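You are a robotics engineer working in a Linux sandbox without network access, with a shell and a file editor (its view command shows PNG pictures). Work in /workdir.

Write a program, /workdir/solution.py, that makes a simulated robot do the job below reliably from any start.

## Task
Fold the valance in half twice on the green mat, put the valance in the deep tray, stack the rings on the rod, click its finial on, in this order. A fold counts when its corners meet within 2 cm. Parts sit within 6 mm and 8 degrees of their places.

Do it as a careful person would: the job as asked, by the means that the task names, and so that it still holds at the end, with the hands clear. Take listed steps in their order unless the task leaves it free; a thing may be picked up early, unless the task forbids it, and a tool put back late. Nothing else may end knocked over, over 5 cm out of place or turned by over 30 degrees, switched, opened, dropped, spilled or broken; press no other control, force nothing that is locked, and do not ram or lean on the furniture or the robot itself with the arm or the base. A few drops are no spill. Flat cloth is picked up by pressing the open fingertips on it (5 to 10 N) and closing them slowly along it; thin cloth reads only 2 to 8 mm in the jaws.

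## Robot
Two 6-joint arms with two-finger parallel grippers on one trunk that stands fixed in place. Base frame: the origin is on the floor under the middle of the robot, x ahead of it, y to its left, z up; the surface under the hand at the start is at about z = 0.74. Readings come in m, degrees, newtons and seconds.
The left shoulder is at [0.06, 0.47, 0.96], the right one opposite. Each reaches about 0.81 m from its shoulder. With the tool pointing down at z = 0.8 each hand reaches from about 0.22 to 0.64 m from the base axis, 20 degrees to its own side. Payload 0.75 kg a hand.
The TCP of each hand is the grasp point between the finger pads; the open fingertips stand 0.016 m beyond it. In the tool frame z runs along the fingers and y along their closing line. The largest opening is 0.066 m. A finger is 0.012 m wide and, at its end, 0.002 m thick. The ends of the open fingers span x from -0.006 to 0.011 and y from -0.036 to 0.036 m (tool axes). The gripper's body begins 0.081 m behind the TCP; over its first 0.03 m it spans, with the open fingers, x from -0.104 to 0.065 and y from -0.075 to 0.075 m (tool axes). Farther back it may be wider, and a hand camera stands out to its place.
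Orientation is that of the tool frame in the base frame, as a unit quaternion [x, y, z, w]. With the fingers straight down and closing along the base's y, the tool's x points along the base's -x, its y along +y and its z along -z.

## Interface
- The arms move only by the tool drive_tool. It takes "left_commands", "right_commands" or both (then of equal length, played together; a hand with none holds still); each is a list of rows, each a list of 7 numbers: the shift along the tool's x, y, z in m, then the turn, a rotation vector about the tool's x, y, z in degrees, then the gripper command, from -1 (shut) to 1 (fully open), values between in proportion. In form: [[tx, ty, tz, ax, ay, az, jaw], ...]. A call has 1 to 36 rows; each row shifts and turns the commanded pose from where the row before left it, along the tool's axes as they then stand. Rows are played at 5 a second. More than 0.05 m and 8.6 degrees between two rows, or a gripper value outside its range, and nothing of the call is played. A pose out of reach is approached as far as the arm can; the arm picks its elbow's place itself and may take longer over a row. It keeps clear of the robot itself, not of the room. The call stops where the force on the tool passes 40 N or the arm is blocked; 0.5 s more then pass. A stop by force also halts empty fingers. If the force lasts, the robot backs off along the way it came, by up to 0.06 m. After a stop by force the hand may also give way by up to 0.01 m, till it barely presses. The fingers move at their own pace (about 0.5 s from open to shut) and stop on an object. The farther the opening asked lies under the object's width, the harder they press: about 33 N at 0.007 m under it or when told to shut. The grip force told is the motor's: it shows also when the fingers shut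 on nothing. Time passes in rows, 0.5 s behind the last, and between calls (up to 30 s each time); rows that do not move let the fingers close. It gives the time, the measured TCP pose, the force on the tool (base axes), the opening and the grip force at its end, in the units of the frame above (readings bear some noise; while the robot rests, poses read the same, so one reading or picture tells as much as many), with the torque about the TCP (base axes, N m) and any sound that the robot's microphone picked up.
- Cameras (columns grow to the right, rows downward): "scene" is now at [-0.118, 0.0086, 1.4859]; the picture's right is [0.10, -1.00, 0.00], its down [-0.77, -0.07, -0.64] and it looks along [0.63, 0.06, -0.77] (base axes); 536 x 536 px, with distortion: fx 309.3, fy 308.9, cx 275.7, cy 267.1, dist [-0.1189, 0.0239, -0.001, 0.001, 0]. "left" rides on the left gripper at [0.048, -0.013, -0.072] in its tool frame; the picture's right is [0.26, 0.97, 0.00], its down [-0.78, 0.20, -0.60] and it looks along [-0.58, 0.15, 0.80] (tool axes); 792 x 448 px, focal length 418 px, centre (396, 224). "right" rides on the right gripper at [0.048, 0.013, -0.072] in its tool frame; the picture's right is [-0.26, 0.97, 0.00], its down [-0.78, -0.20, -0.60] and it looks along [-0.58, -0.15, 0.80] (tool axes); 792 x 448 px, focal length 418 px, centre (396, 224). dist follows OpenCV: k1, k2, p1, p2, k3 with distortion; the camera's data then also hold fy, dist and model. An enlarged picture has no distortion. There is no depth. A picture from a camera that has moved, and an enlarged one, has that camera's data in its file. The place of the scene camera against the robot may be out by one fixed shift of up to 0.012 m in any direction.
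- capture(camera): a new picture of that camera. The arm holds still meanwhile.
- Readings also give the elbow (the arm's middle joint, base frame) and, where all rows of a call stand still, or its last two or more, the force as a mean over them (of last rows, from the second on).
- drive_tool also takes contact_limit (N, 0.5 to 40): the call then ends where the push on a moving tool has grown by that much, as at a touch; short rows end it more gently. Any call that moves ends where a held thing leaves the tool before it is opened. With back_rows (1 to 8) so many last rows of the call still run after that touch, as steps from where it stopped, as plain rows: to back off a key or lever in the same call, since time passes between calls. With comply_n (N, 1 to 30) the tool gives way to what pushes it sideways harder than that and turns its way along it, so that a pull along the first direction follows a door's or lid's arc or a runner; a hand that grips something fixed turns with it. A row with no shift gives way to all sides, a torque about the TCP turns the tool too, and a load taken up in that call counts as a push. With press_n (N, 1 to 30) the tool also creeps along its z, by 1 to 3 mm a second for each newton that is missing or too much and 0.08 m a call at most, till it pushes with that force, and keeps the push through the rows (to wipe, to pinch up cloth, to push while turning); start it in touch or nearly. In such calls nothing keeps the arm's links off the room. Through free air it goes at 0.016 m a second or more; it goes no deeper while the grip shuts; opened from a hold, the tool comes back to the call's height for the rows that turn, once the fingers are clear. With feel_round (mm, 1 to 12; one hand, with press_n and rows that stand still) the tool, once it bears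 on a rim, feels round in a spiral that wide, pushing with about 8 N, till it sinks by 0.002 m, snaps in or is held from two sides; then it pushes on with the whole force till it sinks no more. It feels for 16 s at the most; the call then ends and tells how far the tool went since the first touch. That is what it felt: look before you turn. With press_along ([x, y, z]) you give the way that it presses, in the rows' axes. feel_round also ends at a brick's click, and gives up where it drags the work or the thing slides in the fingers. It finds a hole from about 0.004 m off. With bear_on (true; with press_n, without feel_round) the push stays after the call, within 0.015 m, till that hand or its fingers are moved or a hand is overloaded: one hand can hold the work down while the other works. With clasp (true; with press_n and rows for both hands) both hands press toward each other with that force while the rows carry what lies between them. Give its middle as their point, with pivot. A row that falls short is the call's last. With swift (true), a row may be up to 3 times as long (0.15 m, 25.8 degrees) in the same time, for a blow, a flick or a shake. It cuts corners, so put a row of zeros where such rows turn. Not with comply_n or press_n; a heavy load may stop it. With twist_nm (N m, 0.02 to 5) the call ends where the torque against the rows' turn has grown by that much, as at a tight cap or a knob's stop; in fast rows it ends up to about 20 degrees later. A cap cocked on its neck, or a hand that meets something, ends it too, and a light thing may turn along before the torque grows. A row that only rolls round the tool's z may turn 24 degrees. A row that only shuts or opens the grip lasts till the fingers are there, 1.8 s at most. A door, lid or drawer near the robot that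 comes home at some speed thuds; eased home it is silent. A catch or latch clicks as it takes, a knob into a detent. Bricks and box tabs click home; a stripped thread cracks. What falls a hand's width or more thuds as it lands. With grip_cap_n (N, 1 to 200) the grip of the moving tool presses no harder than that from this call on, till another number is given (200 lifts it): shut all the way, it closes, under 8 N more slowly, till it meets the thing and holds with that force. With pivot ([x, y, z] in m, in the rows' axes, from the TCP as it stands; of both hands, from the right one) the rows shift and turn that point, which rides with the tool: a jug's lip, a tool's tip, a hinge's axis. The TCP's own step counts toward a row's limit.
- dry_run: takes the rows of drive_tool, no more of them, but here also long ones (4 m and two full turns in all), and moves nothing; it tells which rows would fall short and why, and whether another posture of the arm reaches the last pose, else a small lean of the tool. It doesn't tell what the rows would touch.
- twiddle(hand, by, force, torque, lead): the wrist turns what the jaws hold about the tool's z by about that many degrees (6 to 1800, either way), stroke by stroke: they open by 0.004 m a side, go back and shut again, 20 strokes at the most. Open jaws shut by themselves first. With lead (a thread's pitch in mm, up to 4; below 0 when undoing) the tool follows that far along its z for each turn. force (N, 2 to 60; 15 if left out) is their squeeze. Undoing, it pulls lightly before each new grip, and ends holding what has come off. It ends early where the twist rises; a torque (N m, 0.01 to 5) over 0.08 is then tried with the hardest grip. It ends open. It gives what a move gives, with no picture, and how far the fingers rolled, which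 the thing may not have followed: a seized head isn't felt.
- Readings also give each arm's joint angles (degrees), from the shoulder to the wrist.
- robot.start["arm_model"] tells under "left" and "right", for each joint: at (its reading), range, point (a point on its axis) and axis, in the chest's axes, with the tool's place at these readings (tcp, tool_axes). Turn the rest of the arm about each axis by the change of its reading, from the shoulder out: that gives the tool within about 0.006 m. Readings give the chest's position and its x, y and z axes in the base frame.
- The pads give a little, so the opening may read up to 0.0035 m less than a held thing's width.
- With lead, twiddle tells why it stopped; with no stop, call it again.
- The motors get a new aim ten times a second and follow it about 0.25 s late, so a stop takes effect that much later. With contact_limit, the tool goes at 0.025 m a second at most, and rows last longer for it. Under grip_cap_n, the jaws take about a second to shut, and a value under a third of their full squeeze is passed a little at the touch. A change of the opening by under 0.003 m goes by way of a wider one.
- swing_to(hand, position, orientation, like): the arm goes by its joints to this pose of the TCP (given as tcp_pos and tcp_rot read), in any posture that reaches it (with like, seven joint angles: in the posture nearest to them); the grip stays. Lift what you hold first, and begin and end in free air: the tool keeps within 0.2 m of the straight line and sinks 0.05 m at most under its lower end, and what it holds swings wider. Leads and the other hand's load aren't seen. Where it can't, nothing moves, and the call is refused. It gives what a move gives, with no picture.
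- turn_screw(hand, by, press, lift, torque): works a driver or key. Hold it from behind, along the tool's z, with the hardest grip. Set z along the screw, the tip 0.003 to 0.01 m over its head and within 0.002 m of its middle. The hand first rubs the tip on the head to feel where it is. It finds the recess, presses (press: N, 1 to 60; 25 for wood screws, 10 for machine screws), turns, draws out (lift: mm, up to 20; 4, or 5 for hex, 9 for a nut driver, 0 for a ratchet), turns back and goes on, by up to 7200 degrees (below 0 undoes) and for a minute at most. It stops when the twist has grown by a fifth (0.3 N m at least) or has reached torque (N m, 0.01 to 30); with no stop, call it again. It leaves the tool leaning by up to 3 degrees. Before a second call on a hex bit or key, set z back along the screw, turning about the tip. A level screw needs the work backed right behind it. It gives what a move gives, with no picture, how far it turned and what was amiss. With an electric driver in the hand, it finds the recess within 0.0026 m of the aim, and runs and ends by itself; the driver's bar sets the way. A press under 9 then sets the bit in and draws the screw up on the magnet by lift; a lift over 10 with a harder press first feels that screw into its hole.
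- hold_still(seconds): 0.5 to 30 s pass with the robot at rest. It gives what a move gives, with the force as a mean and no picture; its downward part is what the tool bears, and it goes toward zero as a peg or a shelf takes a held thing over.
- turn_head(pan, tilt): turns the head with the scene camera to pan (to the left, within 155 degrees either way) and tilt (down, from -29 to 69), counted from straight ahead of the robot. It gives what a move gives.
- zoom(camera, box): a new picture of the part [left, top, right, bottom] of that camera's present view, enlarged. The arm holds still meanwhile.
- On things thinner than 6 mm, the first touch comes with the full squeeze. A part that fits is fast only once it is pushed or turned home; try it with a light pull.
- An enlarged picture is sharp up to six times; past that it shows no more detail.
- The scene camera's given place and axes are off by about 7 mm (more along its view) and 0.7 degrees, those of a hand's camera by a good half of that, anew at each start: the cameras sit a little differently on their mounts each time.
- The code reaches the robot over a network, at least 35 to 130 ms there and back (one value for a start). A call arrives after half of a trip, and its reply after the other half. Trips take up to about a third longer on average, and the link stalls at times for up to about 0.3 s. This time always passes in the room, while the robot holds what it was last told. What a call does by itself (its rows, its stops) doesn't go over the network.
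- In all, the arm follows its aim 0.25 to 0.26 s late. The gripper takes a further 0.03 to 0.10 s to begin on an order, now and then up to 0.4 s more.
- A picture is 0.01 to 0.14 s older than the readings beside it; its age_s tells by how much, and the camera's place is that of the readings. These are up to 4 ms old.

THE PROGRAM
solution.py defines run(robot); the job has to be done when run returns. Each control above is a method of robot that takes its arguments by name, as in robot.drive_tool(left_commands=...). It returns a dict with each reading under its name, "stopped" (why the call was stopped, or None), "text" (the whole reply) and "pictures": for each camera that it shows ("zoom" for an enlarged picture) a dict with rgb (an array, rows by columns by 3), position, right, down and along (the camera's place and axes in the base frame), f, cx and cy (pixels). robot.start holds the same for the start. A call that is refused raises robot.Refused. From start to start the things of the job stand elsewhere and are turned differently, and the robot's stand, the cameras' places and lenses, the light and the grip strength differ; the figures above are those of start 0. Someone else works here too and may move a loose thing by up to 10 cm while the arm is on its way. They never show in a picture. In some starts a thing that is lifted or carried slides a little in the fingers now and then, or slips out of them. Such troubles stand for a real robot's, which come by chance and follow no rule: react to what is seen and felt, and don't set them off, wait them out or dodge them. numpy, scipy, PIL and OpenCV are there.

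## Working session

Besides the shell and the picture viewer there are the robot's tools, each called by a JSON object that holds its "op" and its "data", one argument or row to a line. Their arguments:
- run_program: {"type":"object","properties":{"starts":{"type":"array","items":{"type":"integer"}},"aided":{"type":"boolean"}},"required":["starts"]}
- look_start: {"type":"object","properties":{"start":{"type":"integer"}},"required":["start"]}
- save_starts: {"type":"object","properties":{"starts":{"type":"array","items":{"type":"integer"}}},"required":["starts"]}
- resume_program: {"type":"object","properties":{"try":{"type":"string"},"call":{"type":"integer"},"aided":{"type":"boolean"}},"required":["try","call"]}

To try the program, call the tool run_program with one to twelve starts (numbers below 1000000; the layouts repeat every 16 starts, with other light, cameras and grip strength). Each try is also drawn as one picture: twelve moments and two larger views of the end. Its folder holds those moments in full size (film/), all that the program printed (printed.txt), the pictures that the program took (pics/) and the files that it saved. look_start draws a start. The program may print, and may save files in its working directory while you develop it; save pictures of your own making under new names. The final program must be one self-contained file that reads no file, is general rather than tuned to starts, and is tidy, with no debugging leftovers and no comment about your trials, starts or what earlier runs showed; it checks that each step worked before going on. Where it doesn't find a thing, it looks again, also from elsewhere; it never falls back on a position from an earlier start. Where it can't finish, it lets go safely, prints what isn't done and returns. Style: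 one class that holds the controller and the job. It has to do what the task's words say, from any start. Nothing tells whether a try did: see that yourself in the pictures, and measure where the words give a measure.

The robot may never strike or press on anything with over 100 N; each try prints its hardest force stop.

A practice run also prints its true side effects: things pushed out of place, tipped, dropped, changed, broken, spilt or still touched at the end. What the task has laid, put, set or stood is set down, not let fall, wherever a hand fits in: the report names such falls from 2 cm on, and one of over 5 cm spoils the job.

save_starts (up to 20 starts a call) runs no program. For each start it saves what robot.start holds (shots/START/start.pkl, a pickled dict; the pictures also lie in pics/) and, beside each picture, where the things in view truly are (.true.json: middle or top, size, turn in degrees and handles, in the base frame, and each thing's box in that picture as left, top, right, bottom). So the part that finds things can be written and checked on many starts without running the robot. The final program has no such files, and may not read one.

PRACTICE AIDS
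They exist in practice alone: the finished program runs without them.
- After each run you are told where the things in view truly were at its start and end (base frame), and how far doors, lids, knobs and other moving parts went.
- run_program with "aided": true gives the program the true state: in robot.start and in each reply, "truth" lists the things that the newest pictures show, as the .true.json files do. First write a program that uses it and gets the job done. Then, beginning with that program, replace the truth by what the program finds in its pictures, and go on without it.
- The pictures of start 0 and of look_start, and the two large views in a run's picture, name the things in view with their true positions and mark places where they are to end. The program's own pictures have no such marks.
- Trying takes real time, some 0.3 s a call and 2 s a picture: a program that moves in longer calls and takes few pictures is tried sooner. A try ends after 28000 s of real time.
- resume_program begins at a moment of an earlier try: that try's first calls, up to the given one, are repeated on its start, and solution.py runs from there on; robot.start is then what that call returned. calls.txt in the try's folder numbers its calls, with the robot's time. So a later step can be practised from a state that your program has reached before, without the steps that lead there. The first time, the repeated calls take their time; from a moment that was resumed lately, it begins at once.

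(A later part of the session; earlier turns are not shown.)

View /workdir/v/t.png

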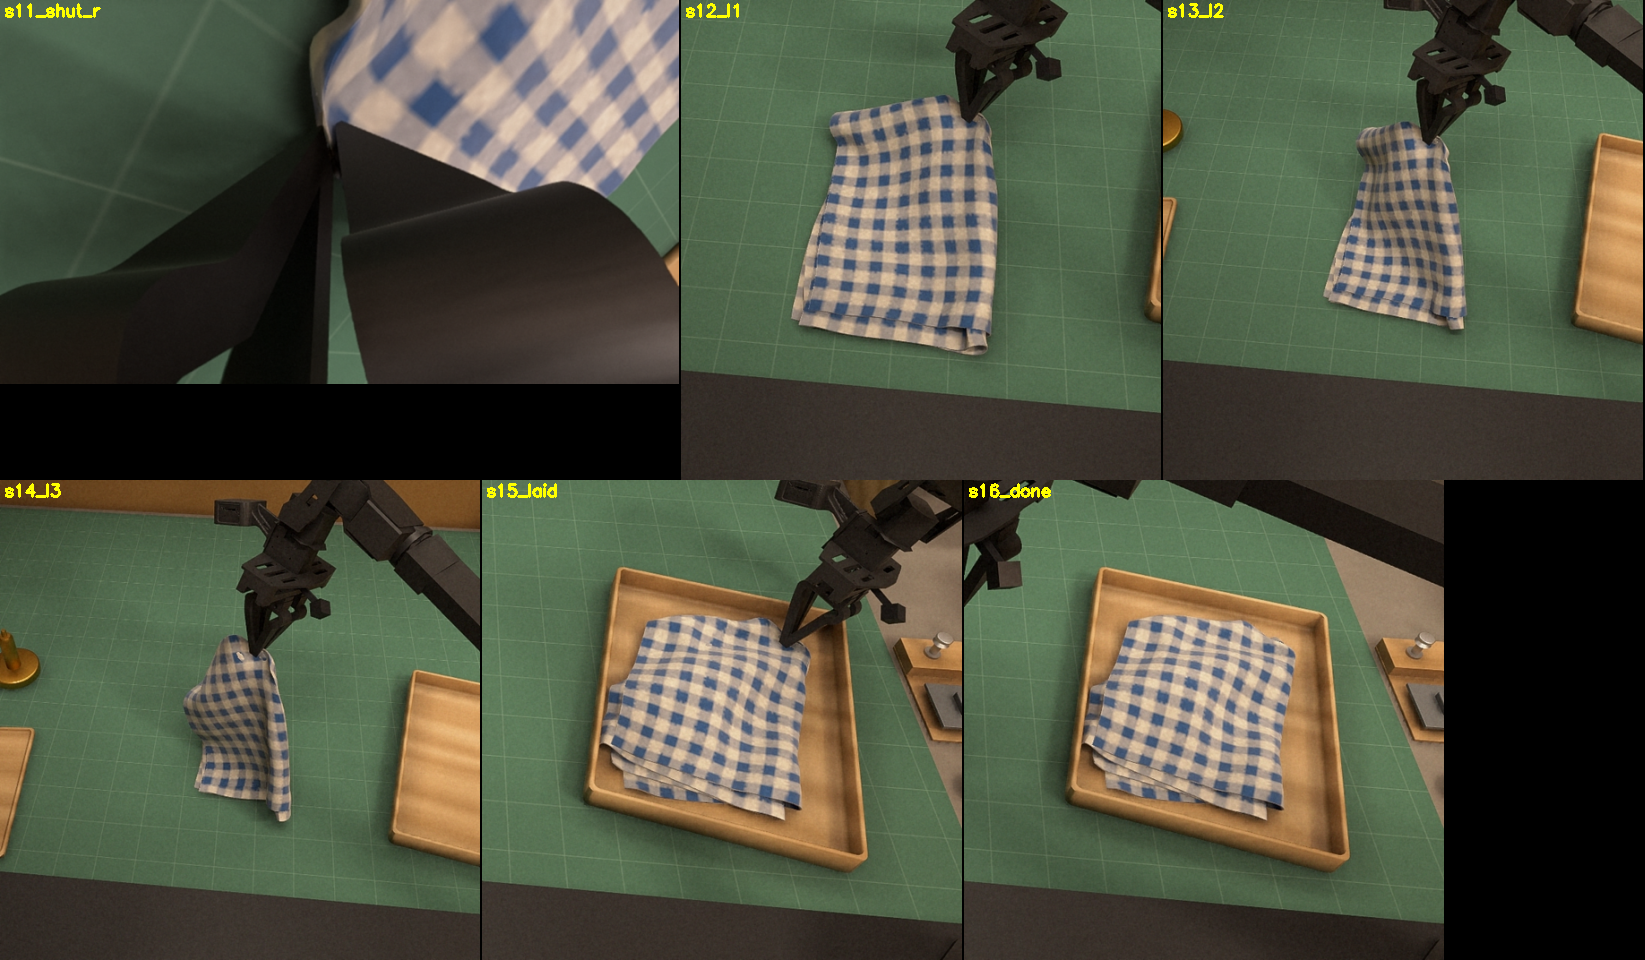

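```bash
cd /workdir; ls; cat mk.sh; for f in src/*.py; do echo "#### $f"; cat $f; done
```

```text
__pycache__
base.py
dev.py
e1.py
e10.py
e11.py
e12.py
e13.py
e14.py
e15.py
e16.py
e17.py
e18.py
e19.py
e2.py
e20.py
e21.py
e22.py
e23.py
e3.py
e4.py
e5.py
e6.py
e7.py
e8.py
e9.py
fitarm.py
grid.py
mk.sh
pics
runs
sheet.py
shots
solution.py
src
start0
t.py
t_cal.py
t_cl.py
t_col.py
t_fr.py
tips.py
tools.py
v
#!/bin/bash
# mk.sh exp.py : development build
cd /workdir; cat src/[0-8]*.py dev.py $1 > solution.py; python3 -m py_compile solution.py
#### src/00_head.py
"""Open out and fold a valance, lay it in the deep tray, stack the rings on the rod, click the finial on.

All places are kept in the frame of the cutting mat, whose printed grid serves to correct the
cameras and, through the hand cameras, the arms.  Poses are 4 x 4 matrices; a hand's pose is that
of the point between its fingertips.
"""
import cv2
import numpy as np
from scipy import ndimage
from scipy.optimize import least_squares
from scipy.spatial.transform import Rotation

HANDS = ("left", "right")
UP = np.array([0.0, 0.0, 1.0])
MAT_Z = 0.74
GRID = 0.05
MAX_GAP = 0.066
TIP = np.array([0.003, 0.0, 0.016])   # middle of the fingertips in the tool frame
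PLEAT = 0.031                         # length of cloth that a pinch gathers
PINCH_GAP = 0.042
PRESS = 0.002                         # how far below the surface the fingertips are sent, for 5 to 10 N
REACH = 0.578                         # shoulder to wrist, with the elbow still a little bent


class Failed(Exception):
    """A step could not be finished."""


class Job:
    def __init__(self, robot):
        self.robot = robot
        self.state = robot.start
        self.phase = None                                  # where the grid's lines lie
        self.scene_error = np.eye(4)
        self.scene_known = False
        self.shoulder, self.links = {}, {}
        for hand in HANDS:
            model = robot.start["arm_model"][hand]
            points = np.array([model["point"][i] for i in (1, 3, 5)] + [model["tcp"]])
            self.shoulder[hand] = points[0] + robot.start["chest position"]
            self.links[hand] = np.linalg.norm(np.diff(points, axis=0), axis=1)
        self.errors = {hand: np.zeros(19) for hand in HANDS}
        self.sightings = {hand: [] for hand in HANDS}
        self.tip_pixels = {}
        self.command = {hand: self.reading(hand) for hand in HANDS}
        self.goal = {hand: self.where(hand) for hand in HANDS}
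        self.adrift = set(HANDS)                           # hands whose command isn't known exactly
        self.gap = {hand: MAX_GAP for hand in HANDS}

#### src/10_geom.py
    # ------------------------------------------------------------------ geometry

    @staticmethod
    def pose(position=(0, 0, 0), axes=np.eye(3)):
        pose = np.eye(4)
        pose[:3, :3], pose[:3, 3] = axes, position
        return pose

    @staticmethod
    def turn(vector):
        return cv2.Rodrigues(np.asarray(vector, float))[0]

    @staticmethod
    def turn_of(axes):
        return Rotation.from_matrix(axes).as_rotvec()

    @staticmethod
    def unit(vector):
        vector = np.asarray(vector, float)
        return vector / max(np.linalg.norm(vector), 1e-12)

    @staticmethod
    def at(point, height):
        """The point over the given one at this height above the mat."""
        return np.array([point[0], point[1], MAT_Z + height])

    @staticmethod
    def left_of(direction):
        return np.array([-direction[1], direction[0]])

    def shifted(self, pose, shift):
        return self.pose(pose[:3, 3] + shift, pose[:3, :3])

    def between(self, first, second, part):
        turn = self.turn_of(second[:3, :3] @ first[:3, :3].T)
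        return self.pose(first[:3, 3] + part * (second[:3, 3] - first[:3, 3]),
                         self.turn(part * turn) @ first[:3, :3])

    def apart(self, first, second):
        """Distance and angle in degrees between two poses."""
        return (np.linalg.norm(second[:3, 3] - first[:3, 3]),
                np.degrees(np.linalg.norm(self.turn_of(first[:3, :3].T @ second[:3, :3]))))

    def downward(self, position, yaw=0.0, lean=0.0, roll=0.0):
        """Fingers down, the hand camera looking along yaw; the fingertips lean that way and roll to the left of it."""
        return self.pose(position, Rotation.from_euler("ZXY", [yaw, roll, 180 - lean], degrees=True).as_matrix())

#### src/20_cam.py
    # ------------------------------------------------------------------ cameras

    def camera_pose(self, picture):
        axes = np.stack([picture["right"], picture["down"], picture["along"]], axis=1)
        return self.pose(picture["position"], Rotation.from_matrix(axes).as_matrix())

    @staticmethod
    def rays(view, pixels):
        """Directions of pixels in the camera's own axes."""
        pixels = np.asarray(pixels, float).reshape(-1, 2) + 0.5
        return np.c_[(pixels - (view["cx"], view["cy"])) / view["f"], np.ones(len(pixels))]

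    @staticmethod
    def project(view, points):
        local = (np.asarray(points, float) - view["pose"][:3, 3]) @ view["pose"][:3, :3]
        depth = np.maximum(local[..., 2:], 1e-3)
        return local[..., :2] / depth * view["f"] + (view["cx"] - 0.5, view["cy"] - 0.5)

    def on_level(self, view, pixels, height):
        """Where the rays of pixels meet the level at this height above the mat."""
        rays = self.rays(view, pixels) @ view["pose"][:3, :3].T
        origin = view["pose"][:3, 3]
        return origin + rays * (MAT_Z + height - origin[2]) / np.minimum(rays[:, 2:], -1e-3)

    @staticmethod
    def is_mat(rgb):
        red, green, blue = cv2.split(cv2.GaussianBlur(rgb.astype(np.float32), (0, 0), 0.8) + 2)
        return (green > 1.08 * red) & (green > 1.08 * blue) & (green > 22)

    def grid_marks(self, view):
        """Rays to the middles of the mat's lines, and the normals of the planes that hold the lines."""
        inside = ndimage.binary_erosion(self.is_mat(view["rgb"]), iterations=5)
        if inside.sum() < 500:
            return np.zeros((0, 3)), np.zeros((0, 3))
        level = np.log(view["rgb"].astype(np.float32).sum(axis=2) + 30)
        gx, gy, gxx, gxy, gyy = (ndimage.gaussian_filter(level, 1.6, order=order)
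                                 for order in ((0, 1), (1, 0), (0, 2), (1, 1), (2, 0)))
        weight = np.hypot((gxx - gyy) / 2, gxy) * inside * (gxx + gyy < 0)
        angle = np.arctan2(-cv2.GaussianBlur(2 * gxy * weight, (0, 0), 3),
                           -cv2.GaussianBlur((gxx - gyy) * weight, (0, 0), 3)) / 2
        nx, ny = np.cos(angle), np.sin(angle)
        bend = gxx * nx * nx + 2 * gxy * nx * ny + gyy * ny * ny
        offset = -(gx * nx + gy * ny) / np.minimum(bend, -1e-9)
        crest = inside & (bend < -3 * np.median(np.abs(bend[inside]))) & (np.abs(offset) < 0.6)
        _, labels, stats, _ = cv2.connectedComponentsWithStats(crest.astype(np.uint8))
        crest &= (stats[:, 4] >= 10)[labels]
        rows, columns = np.nonzero(crest)
        pixels = np.c_[columns + (offset * nx)[crest], rows + (offset * ny)[crest]]
        rays = self.rays(view, pixels)
        normals = np.cross(rays, self.rays(view, pixels + np.c_[-ny[crest], nx[crest]]))
        return rays, normals / np.linalg.norm(normals, axis=1, keepdims=True)

    def level_by_grid(self, rays, normals, axes):
        """Camera axes in which the mat's lines run along x and y."""
        for width in (0.12, 0.08, 0.05, 0.04, 0.03, 0.03):
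            turned = normals @ axes.T
            along = np.eye(3)[(np.abs(turned[:, 1]) < np.abs(turned[:, 0])).astype(int)]
            miss = (turned * along).sum(axis=1)
            weight = ((rays @ axes.T)[:, 2] < -0.3) / (1 + (miss / width) ** 2) ** 2
            slope = np.cross(turned, along)
            step = np.linalg.solve(slope.T @ (slope * weight[:, None]) + 0.3 * np.eye(3), slope.T @ (weight * miss))
            axes = self.turn(-step) @ axes
        return axes

    def fit_grid(self, views, guess, rough):
        """The pose near the guess from which the views show the mat's grid, or None."""
        rays, normals = (np.vstack(part) for part in zip(*map(self.grid_marks, views)))
        if len(rays) < 300:
            return None
        axes = self.level_by_grid(rays, normals, guess[:3, :3]) if rough else guess[:3, :3]
        turned = np.abs(normals @ axes.T)[:, :2]
        keep = (turned.min(axis=1) < 0.12) & ((rays @ axes.T)[:, 2] < -0.35)
        rays, across = rays[keep], turned[keep].argmax(axis=1)
        if np.bincount(across, minlength=2).min() < 100:
            return None
        each, sides = np.arange(len(rays)), np.eye(3)[across]
        down = rays @ axes.T
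        spread = down[:, :2] / -down[:, 2:]
        heights = guess[2, 3] - MAT_Z + np.arange(-0.025, 0.025, 0.001)
        waves = np.exp(2j * np.pi / GRID * np.outer(heights, spread[each, across]) - (spread ** 2).sum(axis=1) / 2)
        sums = waves @ sides[:, :2]
        best = np.abs(sums).sum(axis=1).argmax()
        place = np.r_[-np.angle(sums[best]) * GRID / (2 * np.pi), heights[best]]
        for width in (8, 6, 4, 3, 2, 1.5, 1, 1):
            down = rays @ axes.T
            spread = down[:, :2] / -down[:, 2:]
            slant = spread[each, across]
            miss = (place[across] + place[2] * slant + GRID / 2) % GRID - GRID / 2
            pixel = place[2] * np.sqrt((1 + (spread ** 2).sum(axis=1)) * (1 + slant ** 2)) / views[0]["f"]
            weight = 1 / (pixel * (1 + (miss / width / np.maximum(0.001, 0.7 * pixel)) ** 2)) ** 2
            push = place[2] * (sides + np.outer(slant, UP)) / -down[:, 2:]
            slope = np.c_[np.cross(down, push), sides[:, :2], slant]
            normal = slope.T @ (slope * weight[:, None]) + 1e3 * np.eye(6)
            step = -np.linalg.solve(normal, slope.T @ (weight * miss))
            axes, place = self.turn(step[:3]) @ axes, place + step[3:]
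        doubt = np.sqrt(np.diag(np.linalg.inv(normal)))
        if np.mean(np.abs(miss) < 1.2 * pixel) < 0.9 or doubt[:3].max() > 0.002 or doubt[3:].max() > 0.0012:
            return None
        if self.phase is None:
            self.phase = guess[:2, 3] - place[:2]
        shift = (place[:2] + self.phase - guess[:2, 3] + GRID / 2) % GRID - GRID / 2
        return self.pose(self.at(guess[:2, 3] + shift, place[2]), axes)

#### src/30_arm.py
    # ------------------------------------------------------------------ arm model

    def reading(self, hand):
        return self.pose(self.state[hand + "_tcp_pos"], Rotation.from_quat(self.state[hand + "_tcp_rot"]).as_matrix())

    def joints(self, hand, tool):
        """Axis of each joint, and a point on it, with the tool at this pose and the elbow up."""
        upper, fore, palm = self.links[hand]
        shoulder, wrist = self.shoulder[hand], tool[:3, 3] - palm * tool[:3, 2]
        span = min(np.linalg.norm(wrist - shoulder), upper + fore - 1e-4)
        out = self.unit(wrist - shoulder)
        hinge = self.unit(np.cross(UP, out))
        foot = (span ** 2 + upper ** 2 - fore ** 2) / (2 * span)
        elbow = shoulder + foot * out + np.sqrt(max(upper ** 2 - foot ** 2, 0)) * np.cross(out, hinge)
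        forearm = self.unit(wrist - elbow)
        return [(UP, shoulder), (hinge, shoulder), (hinge, elbow), (forearm, wrist),
                (self.unit(np.cross(forearm, tool[:3, 2])), wrist), (tool[:3, 2], wrist)]

    def arm_error(self, hand, joints, errors):
        """The motion that takes the tool from where it is read to where it is."""
        shoulder, elbow = joints[0][1], joints[2][1]
        tilt = self.turn([*errors[9:11], 0])
        motion = self.pose(shoulder - tilt @ shoulder + errors[6:9], tilt)
        stretch = {2: errors[11] * self.unit(elbow - shoulder), 3: errors[12] * joints[3][0]}
        for index, (axis, point) in enumerate(joints):
            turn = self.turn(axis * errors[index])
            motion = motion @ self.pose(point - turn @ point + stretch.get(index, 0), turn)
        return motion

    def true_pose(self, hand, read):
        return self.arm_error(hand, self.joints(hand, read), self.errors[hand]) @ read @ self.pose(TIP)

    def command_for(self, hand, pose):
        tool = read = pose @ self.pose(-TIP)
        for _ in range(4):
            read = np.linalg.inv(self.arm_error(hand, self.joints(hand, read), self.errors[hand])) @ tool
        return read

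    def where(self, hand):
        return self.true_pose(hand, self.reading(hand))

    def mounted(self, mount, errors):
        """The hand camera's true pose in the tool frame, from the one that is told."""
        return self.pose(mount[:3, 3] + errors[13:16], self.turn(errors[16:19]) @ mount[:3, :3])

    def fit_arm(self, hand):
        """Joint offsets, link lengths and camera mount that explain all that the hand camera has seen."""
        usual = np.repeat([0.03, 0.06, 0.008, 0.005, 0.001, 0.005, 0.007], [3, 3, 3, 2, 2, 3, 3])

        def misses(errors):
            parts = [errors / usual]
            for read, joints, mount, seen in self.sightings[hand]:
                camera = self.arm_error(hand, joints, errors) @ read @ self.mounted(mount, errors)
                parts += [(camera[:3, 3] - seen[:3, 3]) / 0.0004,
                          cv2.Rodrigues(camera[:3, :3] @ seen[:3, :3].T)[0].ravel() / 0.0015]
            if hand in self.tip_pixels:
                view, pixels = self.tip_pixels[hand]
                camera = dict(view, pose=self.mounted(view["mount"], errors))
                parts.append((self.project(camera, self.tip_corners(hand)) - pixels).ravel() / 2)
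            return np.concatenate(parts)

        wanted = self.command_for(hand, self.goal[hand])
        self.errors[hand] = least_squares(misses, self.errors[hand], x_scale=usual, loss="soft_l1", f_scale=2,
                                          max_nfev=15).x
        self.goal[hand] = self.true_pose(hand, wanted)

    @staticmethod
    def tip_corners(hand):
        """The four inner corners of the open fingertips in the tool frame."""
        side = (MAX_GAP / 2 + 0.0006) * (1 if hand == "left" else -1)
        return TIP + [(0.0048, -side, 0), (-0.0048, -side, 0), (0.0048, side, 0), (-0.0048, side, 0)]

    def find_tips(self, hand, views):
        """Find the open fingertips: what stays dark in views of different backgrounds."""
        rgb = np.array([cv2.GaussianBlur(view["rgb"], (0, 0), 0.7) for view in views], np.float32)
        green = np.sort(rgb[..., 1] - 0.5 * rgb[..., 0], axis=0)[-2]
        dark = green < 0.55 * np.median(green[:60])
        flip = 1 if hand == "left" else -1
        expected = self.project(dict(views[0], pose=self.mounted(views[0]["mount"], self.errors[hand])),
                                self.tip_corners(hand))
        rows, columns = np.nonzero(ndimage.binary_opening(dark))
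        points, pixels = np.c_[columns, rows], []
        for near, way in zip(expected, ((1, -1), (1, 0.25), (-0.3, -1), (-1, -0.15))):
            close = points[np.abs(points - near).max(axis=1) < 55]
            if not len(close):
                return
            score = close @ (way[0] * flip, way[1])
            pixels.append(close[score > score.max() - 0.7].mean(axis=0))
        if np.abs(pixels - expected).max() < 45:
            self.tip_pixels[hand] = ({key: views[0][key] for key in ("f", "cx", "cy", "mount")}, np.array(pixels))

#### src/40_move.py
    # ------------------------------------------------------------------ moving

    def joint_change(self, joints, start, end):
        """The small turns of the joints that take the tool from start to end."""
        columns = [np.r_[np.cross(axis, start[:3, 3] - point), axis] for axis, point in joints]
        motion = np.r_[end[:3, 3] - start[:3, 3], self.turn_of(end[:3, :3] @ start[:3, :3].T)]
        return np.linalg.lstsq(np.transpose(columns), motion, rcond=3e-3)[0]

    @staticmethod
    def slack(joints):
        """How far each joint rests from its command after turning forward, and after turning back."""
        weight = joints[5][1] + 0.1 * joints[5][0]
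        arm, forearm = (np.linalg.norm((weight - joints[index][1])[:2]) for index in (1, 2))
        sag = [0, min(2.8 * arm - 0.24, 1.2), np.clip(7.7 * forearm - 1.5, 0.4, 1.4), 0, 0, 0.05]
        friction = [np.interp(arm, (0.35, 0.6), (0.35, 0.15)), min(0.1 + 1.3 * arm, 0.78), 0.5, 0.2, 0.18, 0.35]
        return np.radians(np.subtract(sag, friction)), np.radians(np.add(sag, friction))

    def commands(self, hand, poses, insist):
        """Commands that lead the poses by as much as the joints will stay behind."""
        last, command, commands = self.reading(hand), self.command[hand], []
        lag = self.joint_change(self.joints(hand, last), command, last)
        for pose in poses:
            if pose is not None:
                wanted = self.command_for(hand, pose)
                joints = self.joints(hand, wanted)
                low, high = self.slack(joints)
                if insist:
                    low, high = np.minimum(low, lag), np.maximum(high, lag)
                lag = np.clip(lag - 8 * self.joint_change(joints, last, wanted), low, high)
                led = self.arm_error(hand, joints, np.r_[-lag, np.zeros(13)]) @ wanted
                length, angle = self.apart(command, led)
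                last, command = wanted, self.between(command, led, 1 / max(1, length / 0.049, angle / 8.4))
            commands.append(command)
        return commands

    def row(self, start, end, gap):
        shift = start[:3, :3].T @ (end[:3, 3] - start[:3, 3])
        turn = np.degrees(self.turn_of(start[:3, :3].T @ end[:3, :3]))
        return [float(value) for value in (*shift, *turn, np.clip(2 * gap / MAX_GAP - 1, -1, 1))]

    def play(self, steps, insist=False, **options):
        """Play one call of (pose, gap) steps for each hand named; no pose holds still.  True if it ran to its end."""
        rows, ends = {}, {}
        for hand, own in steps.items():
            poses, gaps = zip(*own)
            commands = [self.command[hand]] + self.commands(hand, poses, insist)
            rows[hand + "_commands"] = [self.row(*step) for step in zip(commands, commands[1:], gaps)]
            ends[hand] = commands[-1]
        self.state = self.robot.drive_tool(**rows, **options)
        whole = not self.state["stopped"] and "out of reach" not in self.state["text"]
        for hand, own in steps.items():
            self.gap[hand] = own[-1][1]
            if whole and "press_n" not in options:
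                self.command[hand] = ends[hand]
                self.goal[hand] = ([self.goal[hand]] + [pose for pose, _ in own if pose is not None])[-1]
            else:
                self.command[hand], self.goal[hand] = self.reading(hand), self.where(hand)
                self.adrift.add(hand)
        return whole

    def move(self, paths, speed=0.2, gap=None, rest=0, **options):
        """Take the hands together through their lists of poses, the jaws going to gap on the way."""
        poses = {hand: [self.goal[hand]] + (path if isinstance(path, list) else [path]) for hand, path in paths.items()}
        steps = {hand: [] for hand in paths}
        for leg in range(len(next(iter(poses.values()))) - 1):
            length, angle = np.max([self.apart(*own[leg:leg + 2]) for own in poses.values()], axis=0)
            count = int(np.ceil(max(1, angle / 7.5, 5 * length / speed) - 1e-3))
            for hand, own in poses.items():
                steps[hand] += [(self.between(own[leg], own[leg + 1], (index + 1) / count),
                                 self.gap[hand] if gap is None else gap) for index in range(count)]
        steps = {hand: own + own[-1:] * rest for hand, own in steps.items()}
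        for first in range(0, len(next(iter(steps.values()))), 36):
            if not self.play({hand: own[first:first + 36] for hand, own in steps.items()}, **options):
                return False
        return True

    def settle(self, hands, within=0.001, tries=3):
        """Take out what the joints' friction has left between the hands and their goals."""
        for _ in range(tries):
            off = [hand for hand in hands if self.apart(self.where(hand), self.goal[hand])[0] > within]
            if not off:
                break
            self.play({hand: [(self.goal[hand], self.gap[hand])] for hand in off}, insist=True)

    def grip(self, hands, gap, rows=1, **options):
        """Bring the jaws to this gap, evenly over so many rows."""
        return self.play({hand: [(None, own) for own in np.linspace(self.gap[hand], gap, rows + 1)[1:]]
                          for hand in hands}, **options)

    def anchor(self, hand):
        """After a stop the robot's command isn't known exactly; in free air, set it anew."""
        if hand in self.adrift:
            command = self.command_for(hand, self.goal[hand])
            self.state = self.robot.swing_to(hand=hand, position=command[:3, 3].tolist(),
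                                             orientation=Rotation.from_matrix(command[:3, :3]).as_quat().tolist(),
                                             like=list(map(float, self.state[hand + "_joint angles"])))
            self.command[hand] = command
            self.adrift.remove(hand)

#### src/50_look.py
    # ------------------------------------------------------------------ looking

    def hand_view(self, hand, learn=True):
        """A picture of a hand's camera with its true pose; the grid in it improves the arm's model."""
        picture = self.robot.capture(camera=hand)["pictures"][hand]
        read, told = self.reading(hand), self.camera_pose(picture)
        mount, joints = np.linalg.inv(read) @ told, self.joints(hand, read)
        guess = self.arm_error(hand, joints, self.errors[hand]) @ read @ self.mounted(mount, self.errors[hand])
        view = dict(picture, mount=mount, pose=guess)
        seen = self.fit_grid([view], guess, rough=len(self.sightings[hand]) < 2)
        if seen is not None:
            view["pose"] = seen
            if learn:
                self.sightings[hand].append((read, joints, mount, seen))
                self.fit_arm(hand)
        return view

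    def scene_view(self, centre, size):
        """An enlarged picture of the scene camera that is about size wide at centre."""
        head = self.head
        local = (centre - head["pose"][:3, 3]) @ head["pose"][:3, :3]
        lens = np.array([[head["f"], 0, head["cx"]], [0, head.get("fy", head["f"]), head["cy"]], [0, 0, 1]])
        middle = cv2.projectPoints(local[None], np.zeros(3), np.zeros(3), lens, head.get("dist"))[0].ravel()
        limits = np.array(head["rgb"].shape[1::-1])
        half = np.clip(size / 2 * head["f"] / local[2], limits.min() / 12, limits.min() / 2)
        middle = np.clip(middle, half, limits - half)
        box = [int(round(value)) for value in (*(middle - half), *(middle + half))]
        picture = self.robot.zoom(camera="scene", box=box)["pictures"]["zoom"]
        return dict(picture, pose=self.camera_pose(picture) @ self.scene_error)

    def top_view(self, view, centre, size, height=0.0, pixel=0.001):
        """The view redrawn from above, and the place on the mat of each of its pixels."""
        steps = (np.arange(int(size / pixel)) + 0.5) * pixel - size / 2
        places = np.stack(np.meshgrid(centre[0] - steps, centre[1] - steps, indexing="ij"), axis=-1)
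        pixels = self.project(view, np.dstack([places, np.full(places.shape[:2], MAT_Z + height)])).astype(np.float32)
        return cv2.remap(view["rgb"], pixels[..., 0], pixels[..., 1], cv2.INTER_LINEAR), places

    def rest_pose(self, hand):
        side = 1 if hand == "left" else -1
        return self.downward(self.at((0.24, 0.44 * side), 0.3), -15 * side)

    def calibrate(self):
        """Show each hand camera the mat from several poses, then set the scene camera right."""
        self.head = dict(self.robot.start["pictures"]["scene"])
        self.head["pose"] = self.camera_pose(self.head)
        views = {hand: [] for hand in HANDS}
        for hand in HANDS:
            self.anchor(hand)
        for x, y, height, yaw, lean in ((0.34, 0.18, 0.19, 10, 0), (0.56, 0.17, 0.15, -25, 25), (0.56, 0.3, 0.16, -70, 0),
                                        (0.42, 0.4, 0.15, -110, 0), (0.3, 0.3, 0.15, -45, -12)):
            self.move({hand: self.downward(self.at((x, y * side), height), yaw * side, lean)
                       for hand, side in zip(HANDS, (1, -1))}, gap=MAX_GAP, rest=1)
            for hand in HANDS:
                views[hand].append(self.hand_view(hand))
        for hand in HANDS:
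            self.find_tips(hand, views[hand])
            self.fit_arm(hand)
        self.move({hand: self.rest_pose(hand) for hand in HANDS})
        views = [self.scene_view(self.at(centre, 0), 0.5) for centre in ((0.5, 0.3), (0.55, -0.15))]
        seen = self.fit_grid(views, views[0]["pose"], rough=False)
        self.scene_error = np.linalg.inv(views[0]["pose"]) @ seen

#### src/55_find.py
    # ------------------------------------------------------------------ finding things

    @staticmethod
    def disc(radius):
        return cv2.getStructuringElement(cv2.MORPH_ELLIPSE, (2 * int(radius) + 1,) * 2)

    def colours(self, rgb):
        """Red, green and blue as multiples of the mat's."""
        smooth, mat = cv2.GaussianBlur(rgb.astype(np.float32), (0, 0), 0.8) + 2, self.is_mat(rgb)
        if mat.sum() < 200:
            raise Failed("the mat is not in view")
        return cv2.split(smooth / np.median(smooth[mat], axis=0))

    def cloth_mask(self, rgb):
        """The valance in a top view: blue checks and the pale ones next to them."""
        red, green, blue = self.colours(rgb)
        checks = ndimage.binary_opening((blue > 1.22 * red) & (blue > 1.22 * green), iterations=2)
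        mask = (green ** 2 < 0.8 * red * blue) & (blue > 0.68 * red) & ((blue > 0.7) | (blue > 1.3 * red))
        mask &= ndimage.distance_transform_edt(~checks) < 24
        labels, count = ndimage.label(ndimage.binary_opening(ndimage.binary_fill_holes(mask)))
        if not count or checks.sum() < 300:
            return None
        return labels == 1 + np.argmax(ndimage.sum(checks, labels, np.arange(count) + 1))

    def see_cloth(self, centre, size):
        """The valance's outline on the mat, counterclockwise, and the top view that shows it."""
        for centre, size in ((centre, size), ((0.48, 0.0), 1.0)):
            rgb, places = self.top_view(self.scene_view(self.at(centre, 0), size), centre, size, 0.003)
            mask = self.cloth_mask(rgb)
            if mask is not None and not (mask[[0, -1]].any() or mask[:, [0, -1]].any()):
                break
        if mask is None:
            raise Failed("the valance is not in view")
        contour = max(cv2.findContours(mask.astype(np.uint8), cv2.RETR_EXTERNAL, cv2.CHAIN_APPROX_NONE)[0], key=len)
        return {"outline": places[contour[:, 0, 1], contour[:, 0, 0]], "rgb": rgb, "mask": mask, "places": places}

    def extreme(self, outline, direction):
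        """The tip of an outline in this direction."""
        score = outline @ self.unit(direction)
        return outline[score > score.max() - 0.0015].mean(axis=0) + 0.0015 * self.unit(direction)

#### src/60_cloth.py
    # ------------------------------------------------------------------ handling cloth

    def wrist_span(self, hand, pose):
        return np.linalg.norm(pose[:3, 3] - (self.links[hand][2] + TIP[2]) * pose[:3, 2] - self.shoulder[hand])

    def reachable(self, hand, pose, axis=None):
        """The pose, leaning about a level axis by as much as the arm needs to reach it."""
        if axis is None:
            axis = self.unit(np.cross(pose[:3, 3] - self.shoulder[hand], UP))
        for lean in np.radians(np.arange(0, 60, 1)):
            leaning = self.pose(pose[:3, 3], self.turn(lean * axis) @ pose[:3, :3])
            if self.wrist_span(hand, leaning) <= REACH:
                break
        return leaning

    def across(self, hand, point, closing, lean=0.0):
        """A pose at the point whose fingers close along this direction, leaning outward as needed."""
        ahead = self.left_of(closing)
        ahead = ahead * np.sign(ahead @ (point - self.shoulder[hand])[:2])
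        pose = self.downward(point, np.degrees(np.arctan2(ahead[1], ahead[0])), lean)
        return self.reachable(hand, pose, -pose[:3, 1])

    def shut(self, poses, gap, rows):
        """Move the hands evenly to the poses while the jaws go to gap."""
        parts = np.linspace(0, 1, rows + 1)[1:]
        return self.play({hand: [(self.between(self.goal[hand], pose, part), self.gap[hand] + part * (gap - self.gap[hand]))
                                 for part in parts] for hand, pose in poses.items()})

    def pinch(self, holds, floor=0.0, lean=0.0):
        """Pleat up the cloth at each hand's (point on an edge, inward direction); the inner finger stays put."""
        down, shut = {}, {}
        for hand, (edge, inward) in holds.items():
            pose = self.across(hand, self.at(edge + (PLEAT - PINCH_GAP / 2) * inward, floor), inward, lean)
            down[hand] = self.shifted(pose, (0.005 * np.linalg.norm(pose[:2, 2]) - PRESS) * UP)
            shut[hand] = self.shifted(down[hand], np.r_[PINCH_GAP / 2 * inward, 0])
        self.move({hand: [self.shifted(pose, height * UP) for height in (0.09, 0.03)] for hand, pose in down.items()},
                  gap=PINCH_GAP)
        self.move(down, speed=0.05)
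        if not self.shut(shut, 0.0, 7):
            self.shut(shut, 0.0, 3)

    def let_go(self, outward):
        """Open the outer fingers away from the inner ones, so that the pleats unfold outward, and rise."""
        self.shut({hand: self.shifted(self.goal[hand], np.r_[PINCH_GAP / 2 * way, 0]) for hand, way in outward.items()},
                  PINCH_GAP, 4)
        self.move({hand: self.shifted(self.goal[hand], np.r_[0.01 * way, 0.08]) for hand, way in outward.items()},
                  speed=0.12)
```

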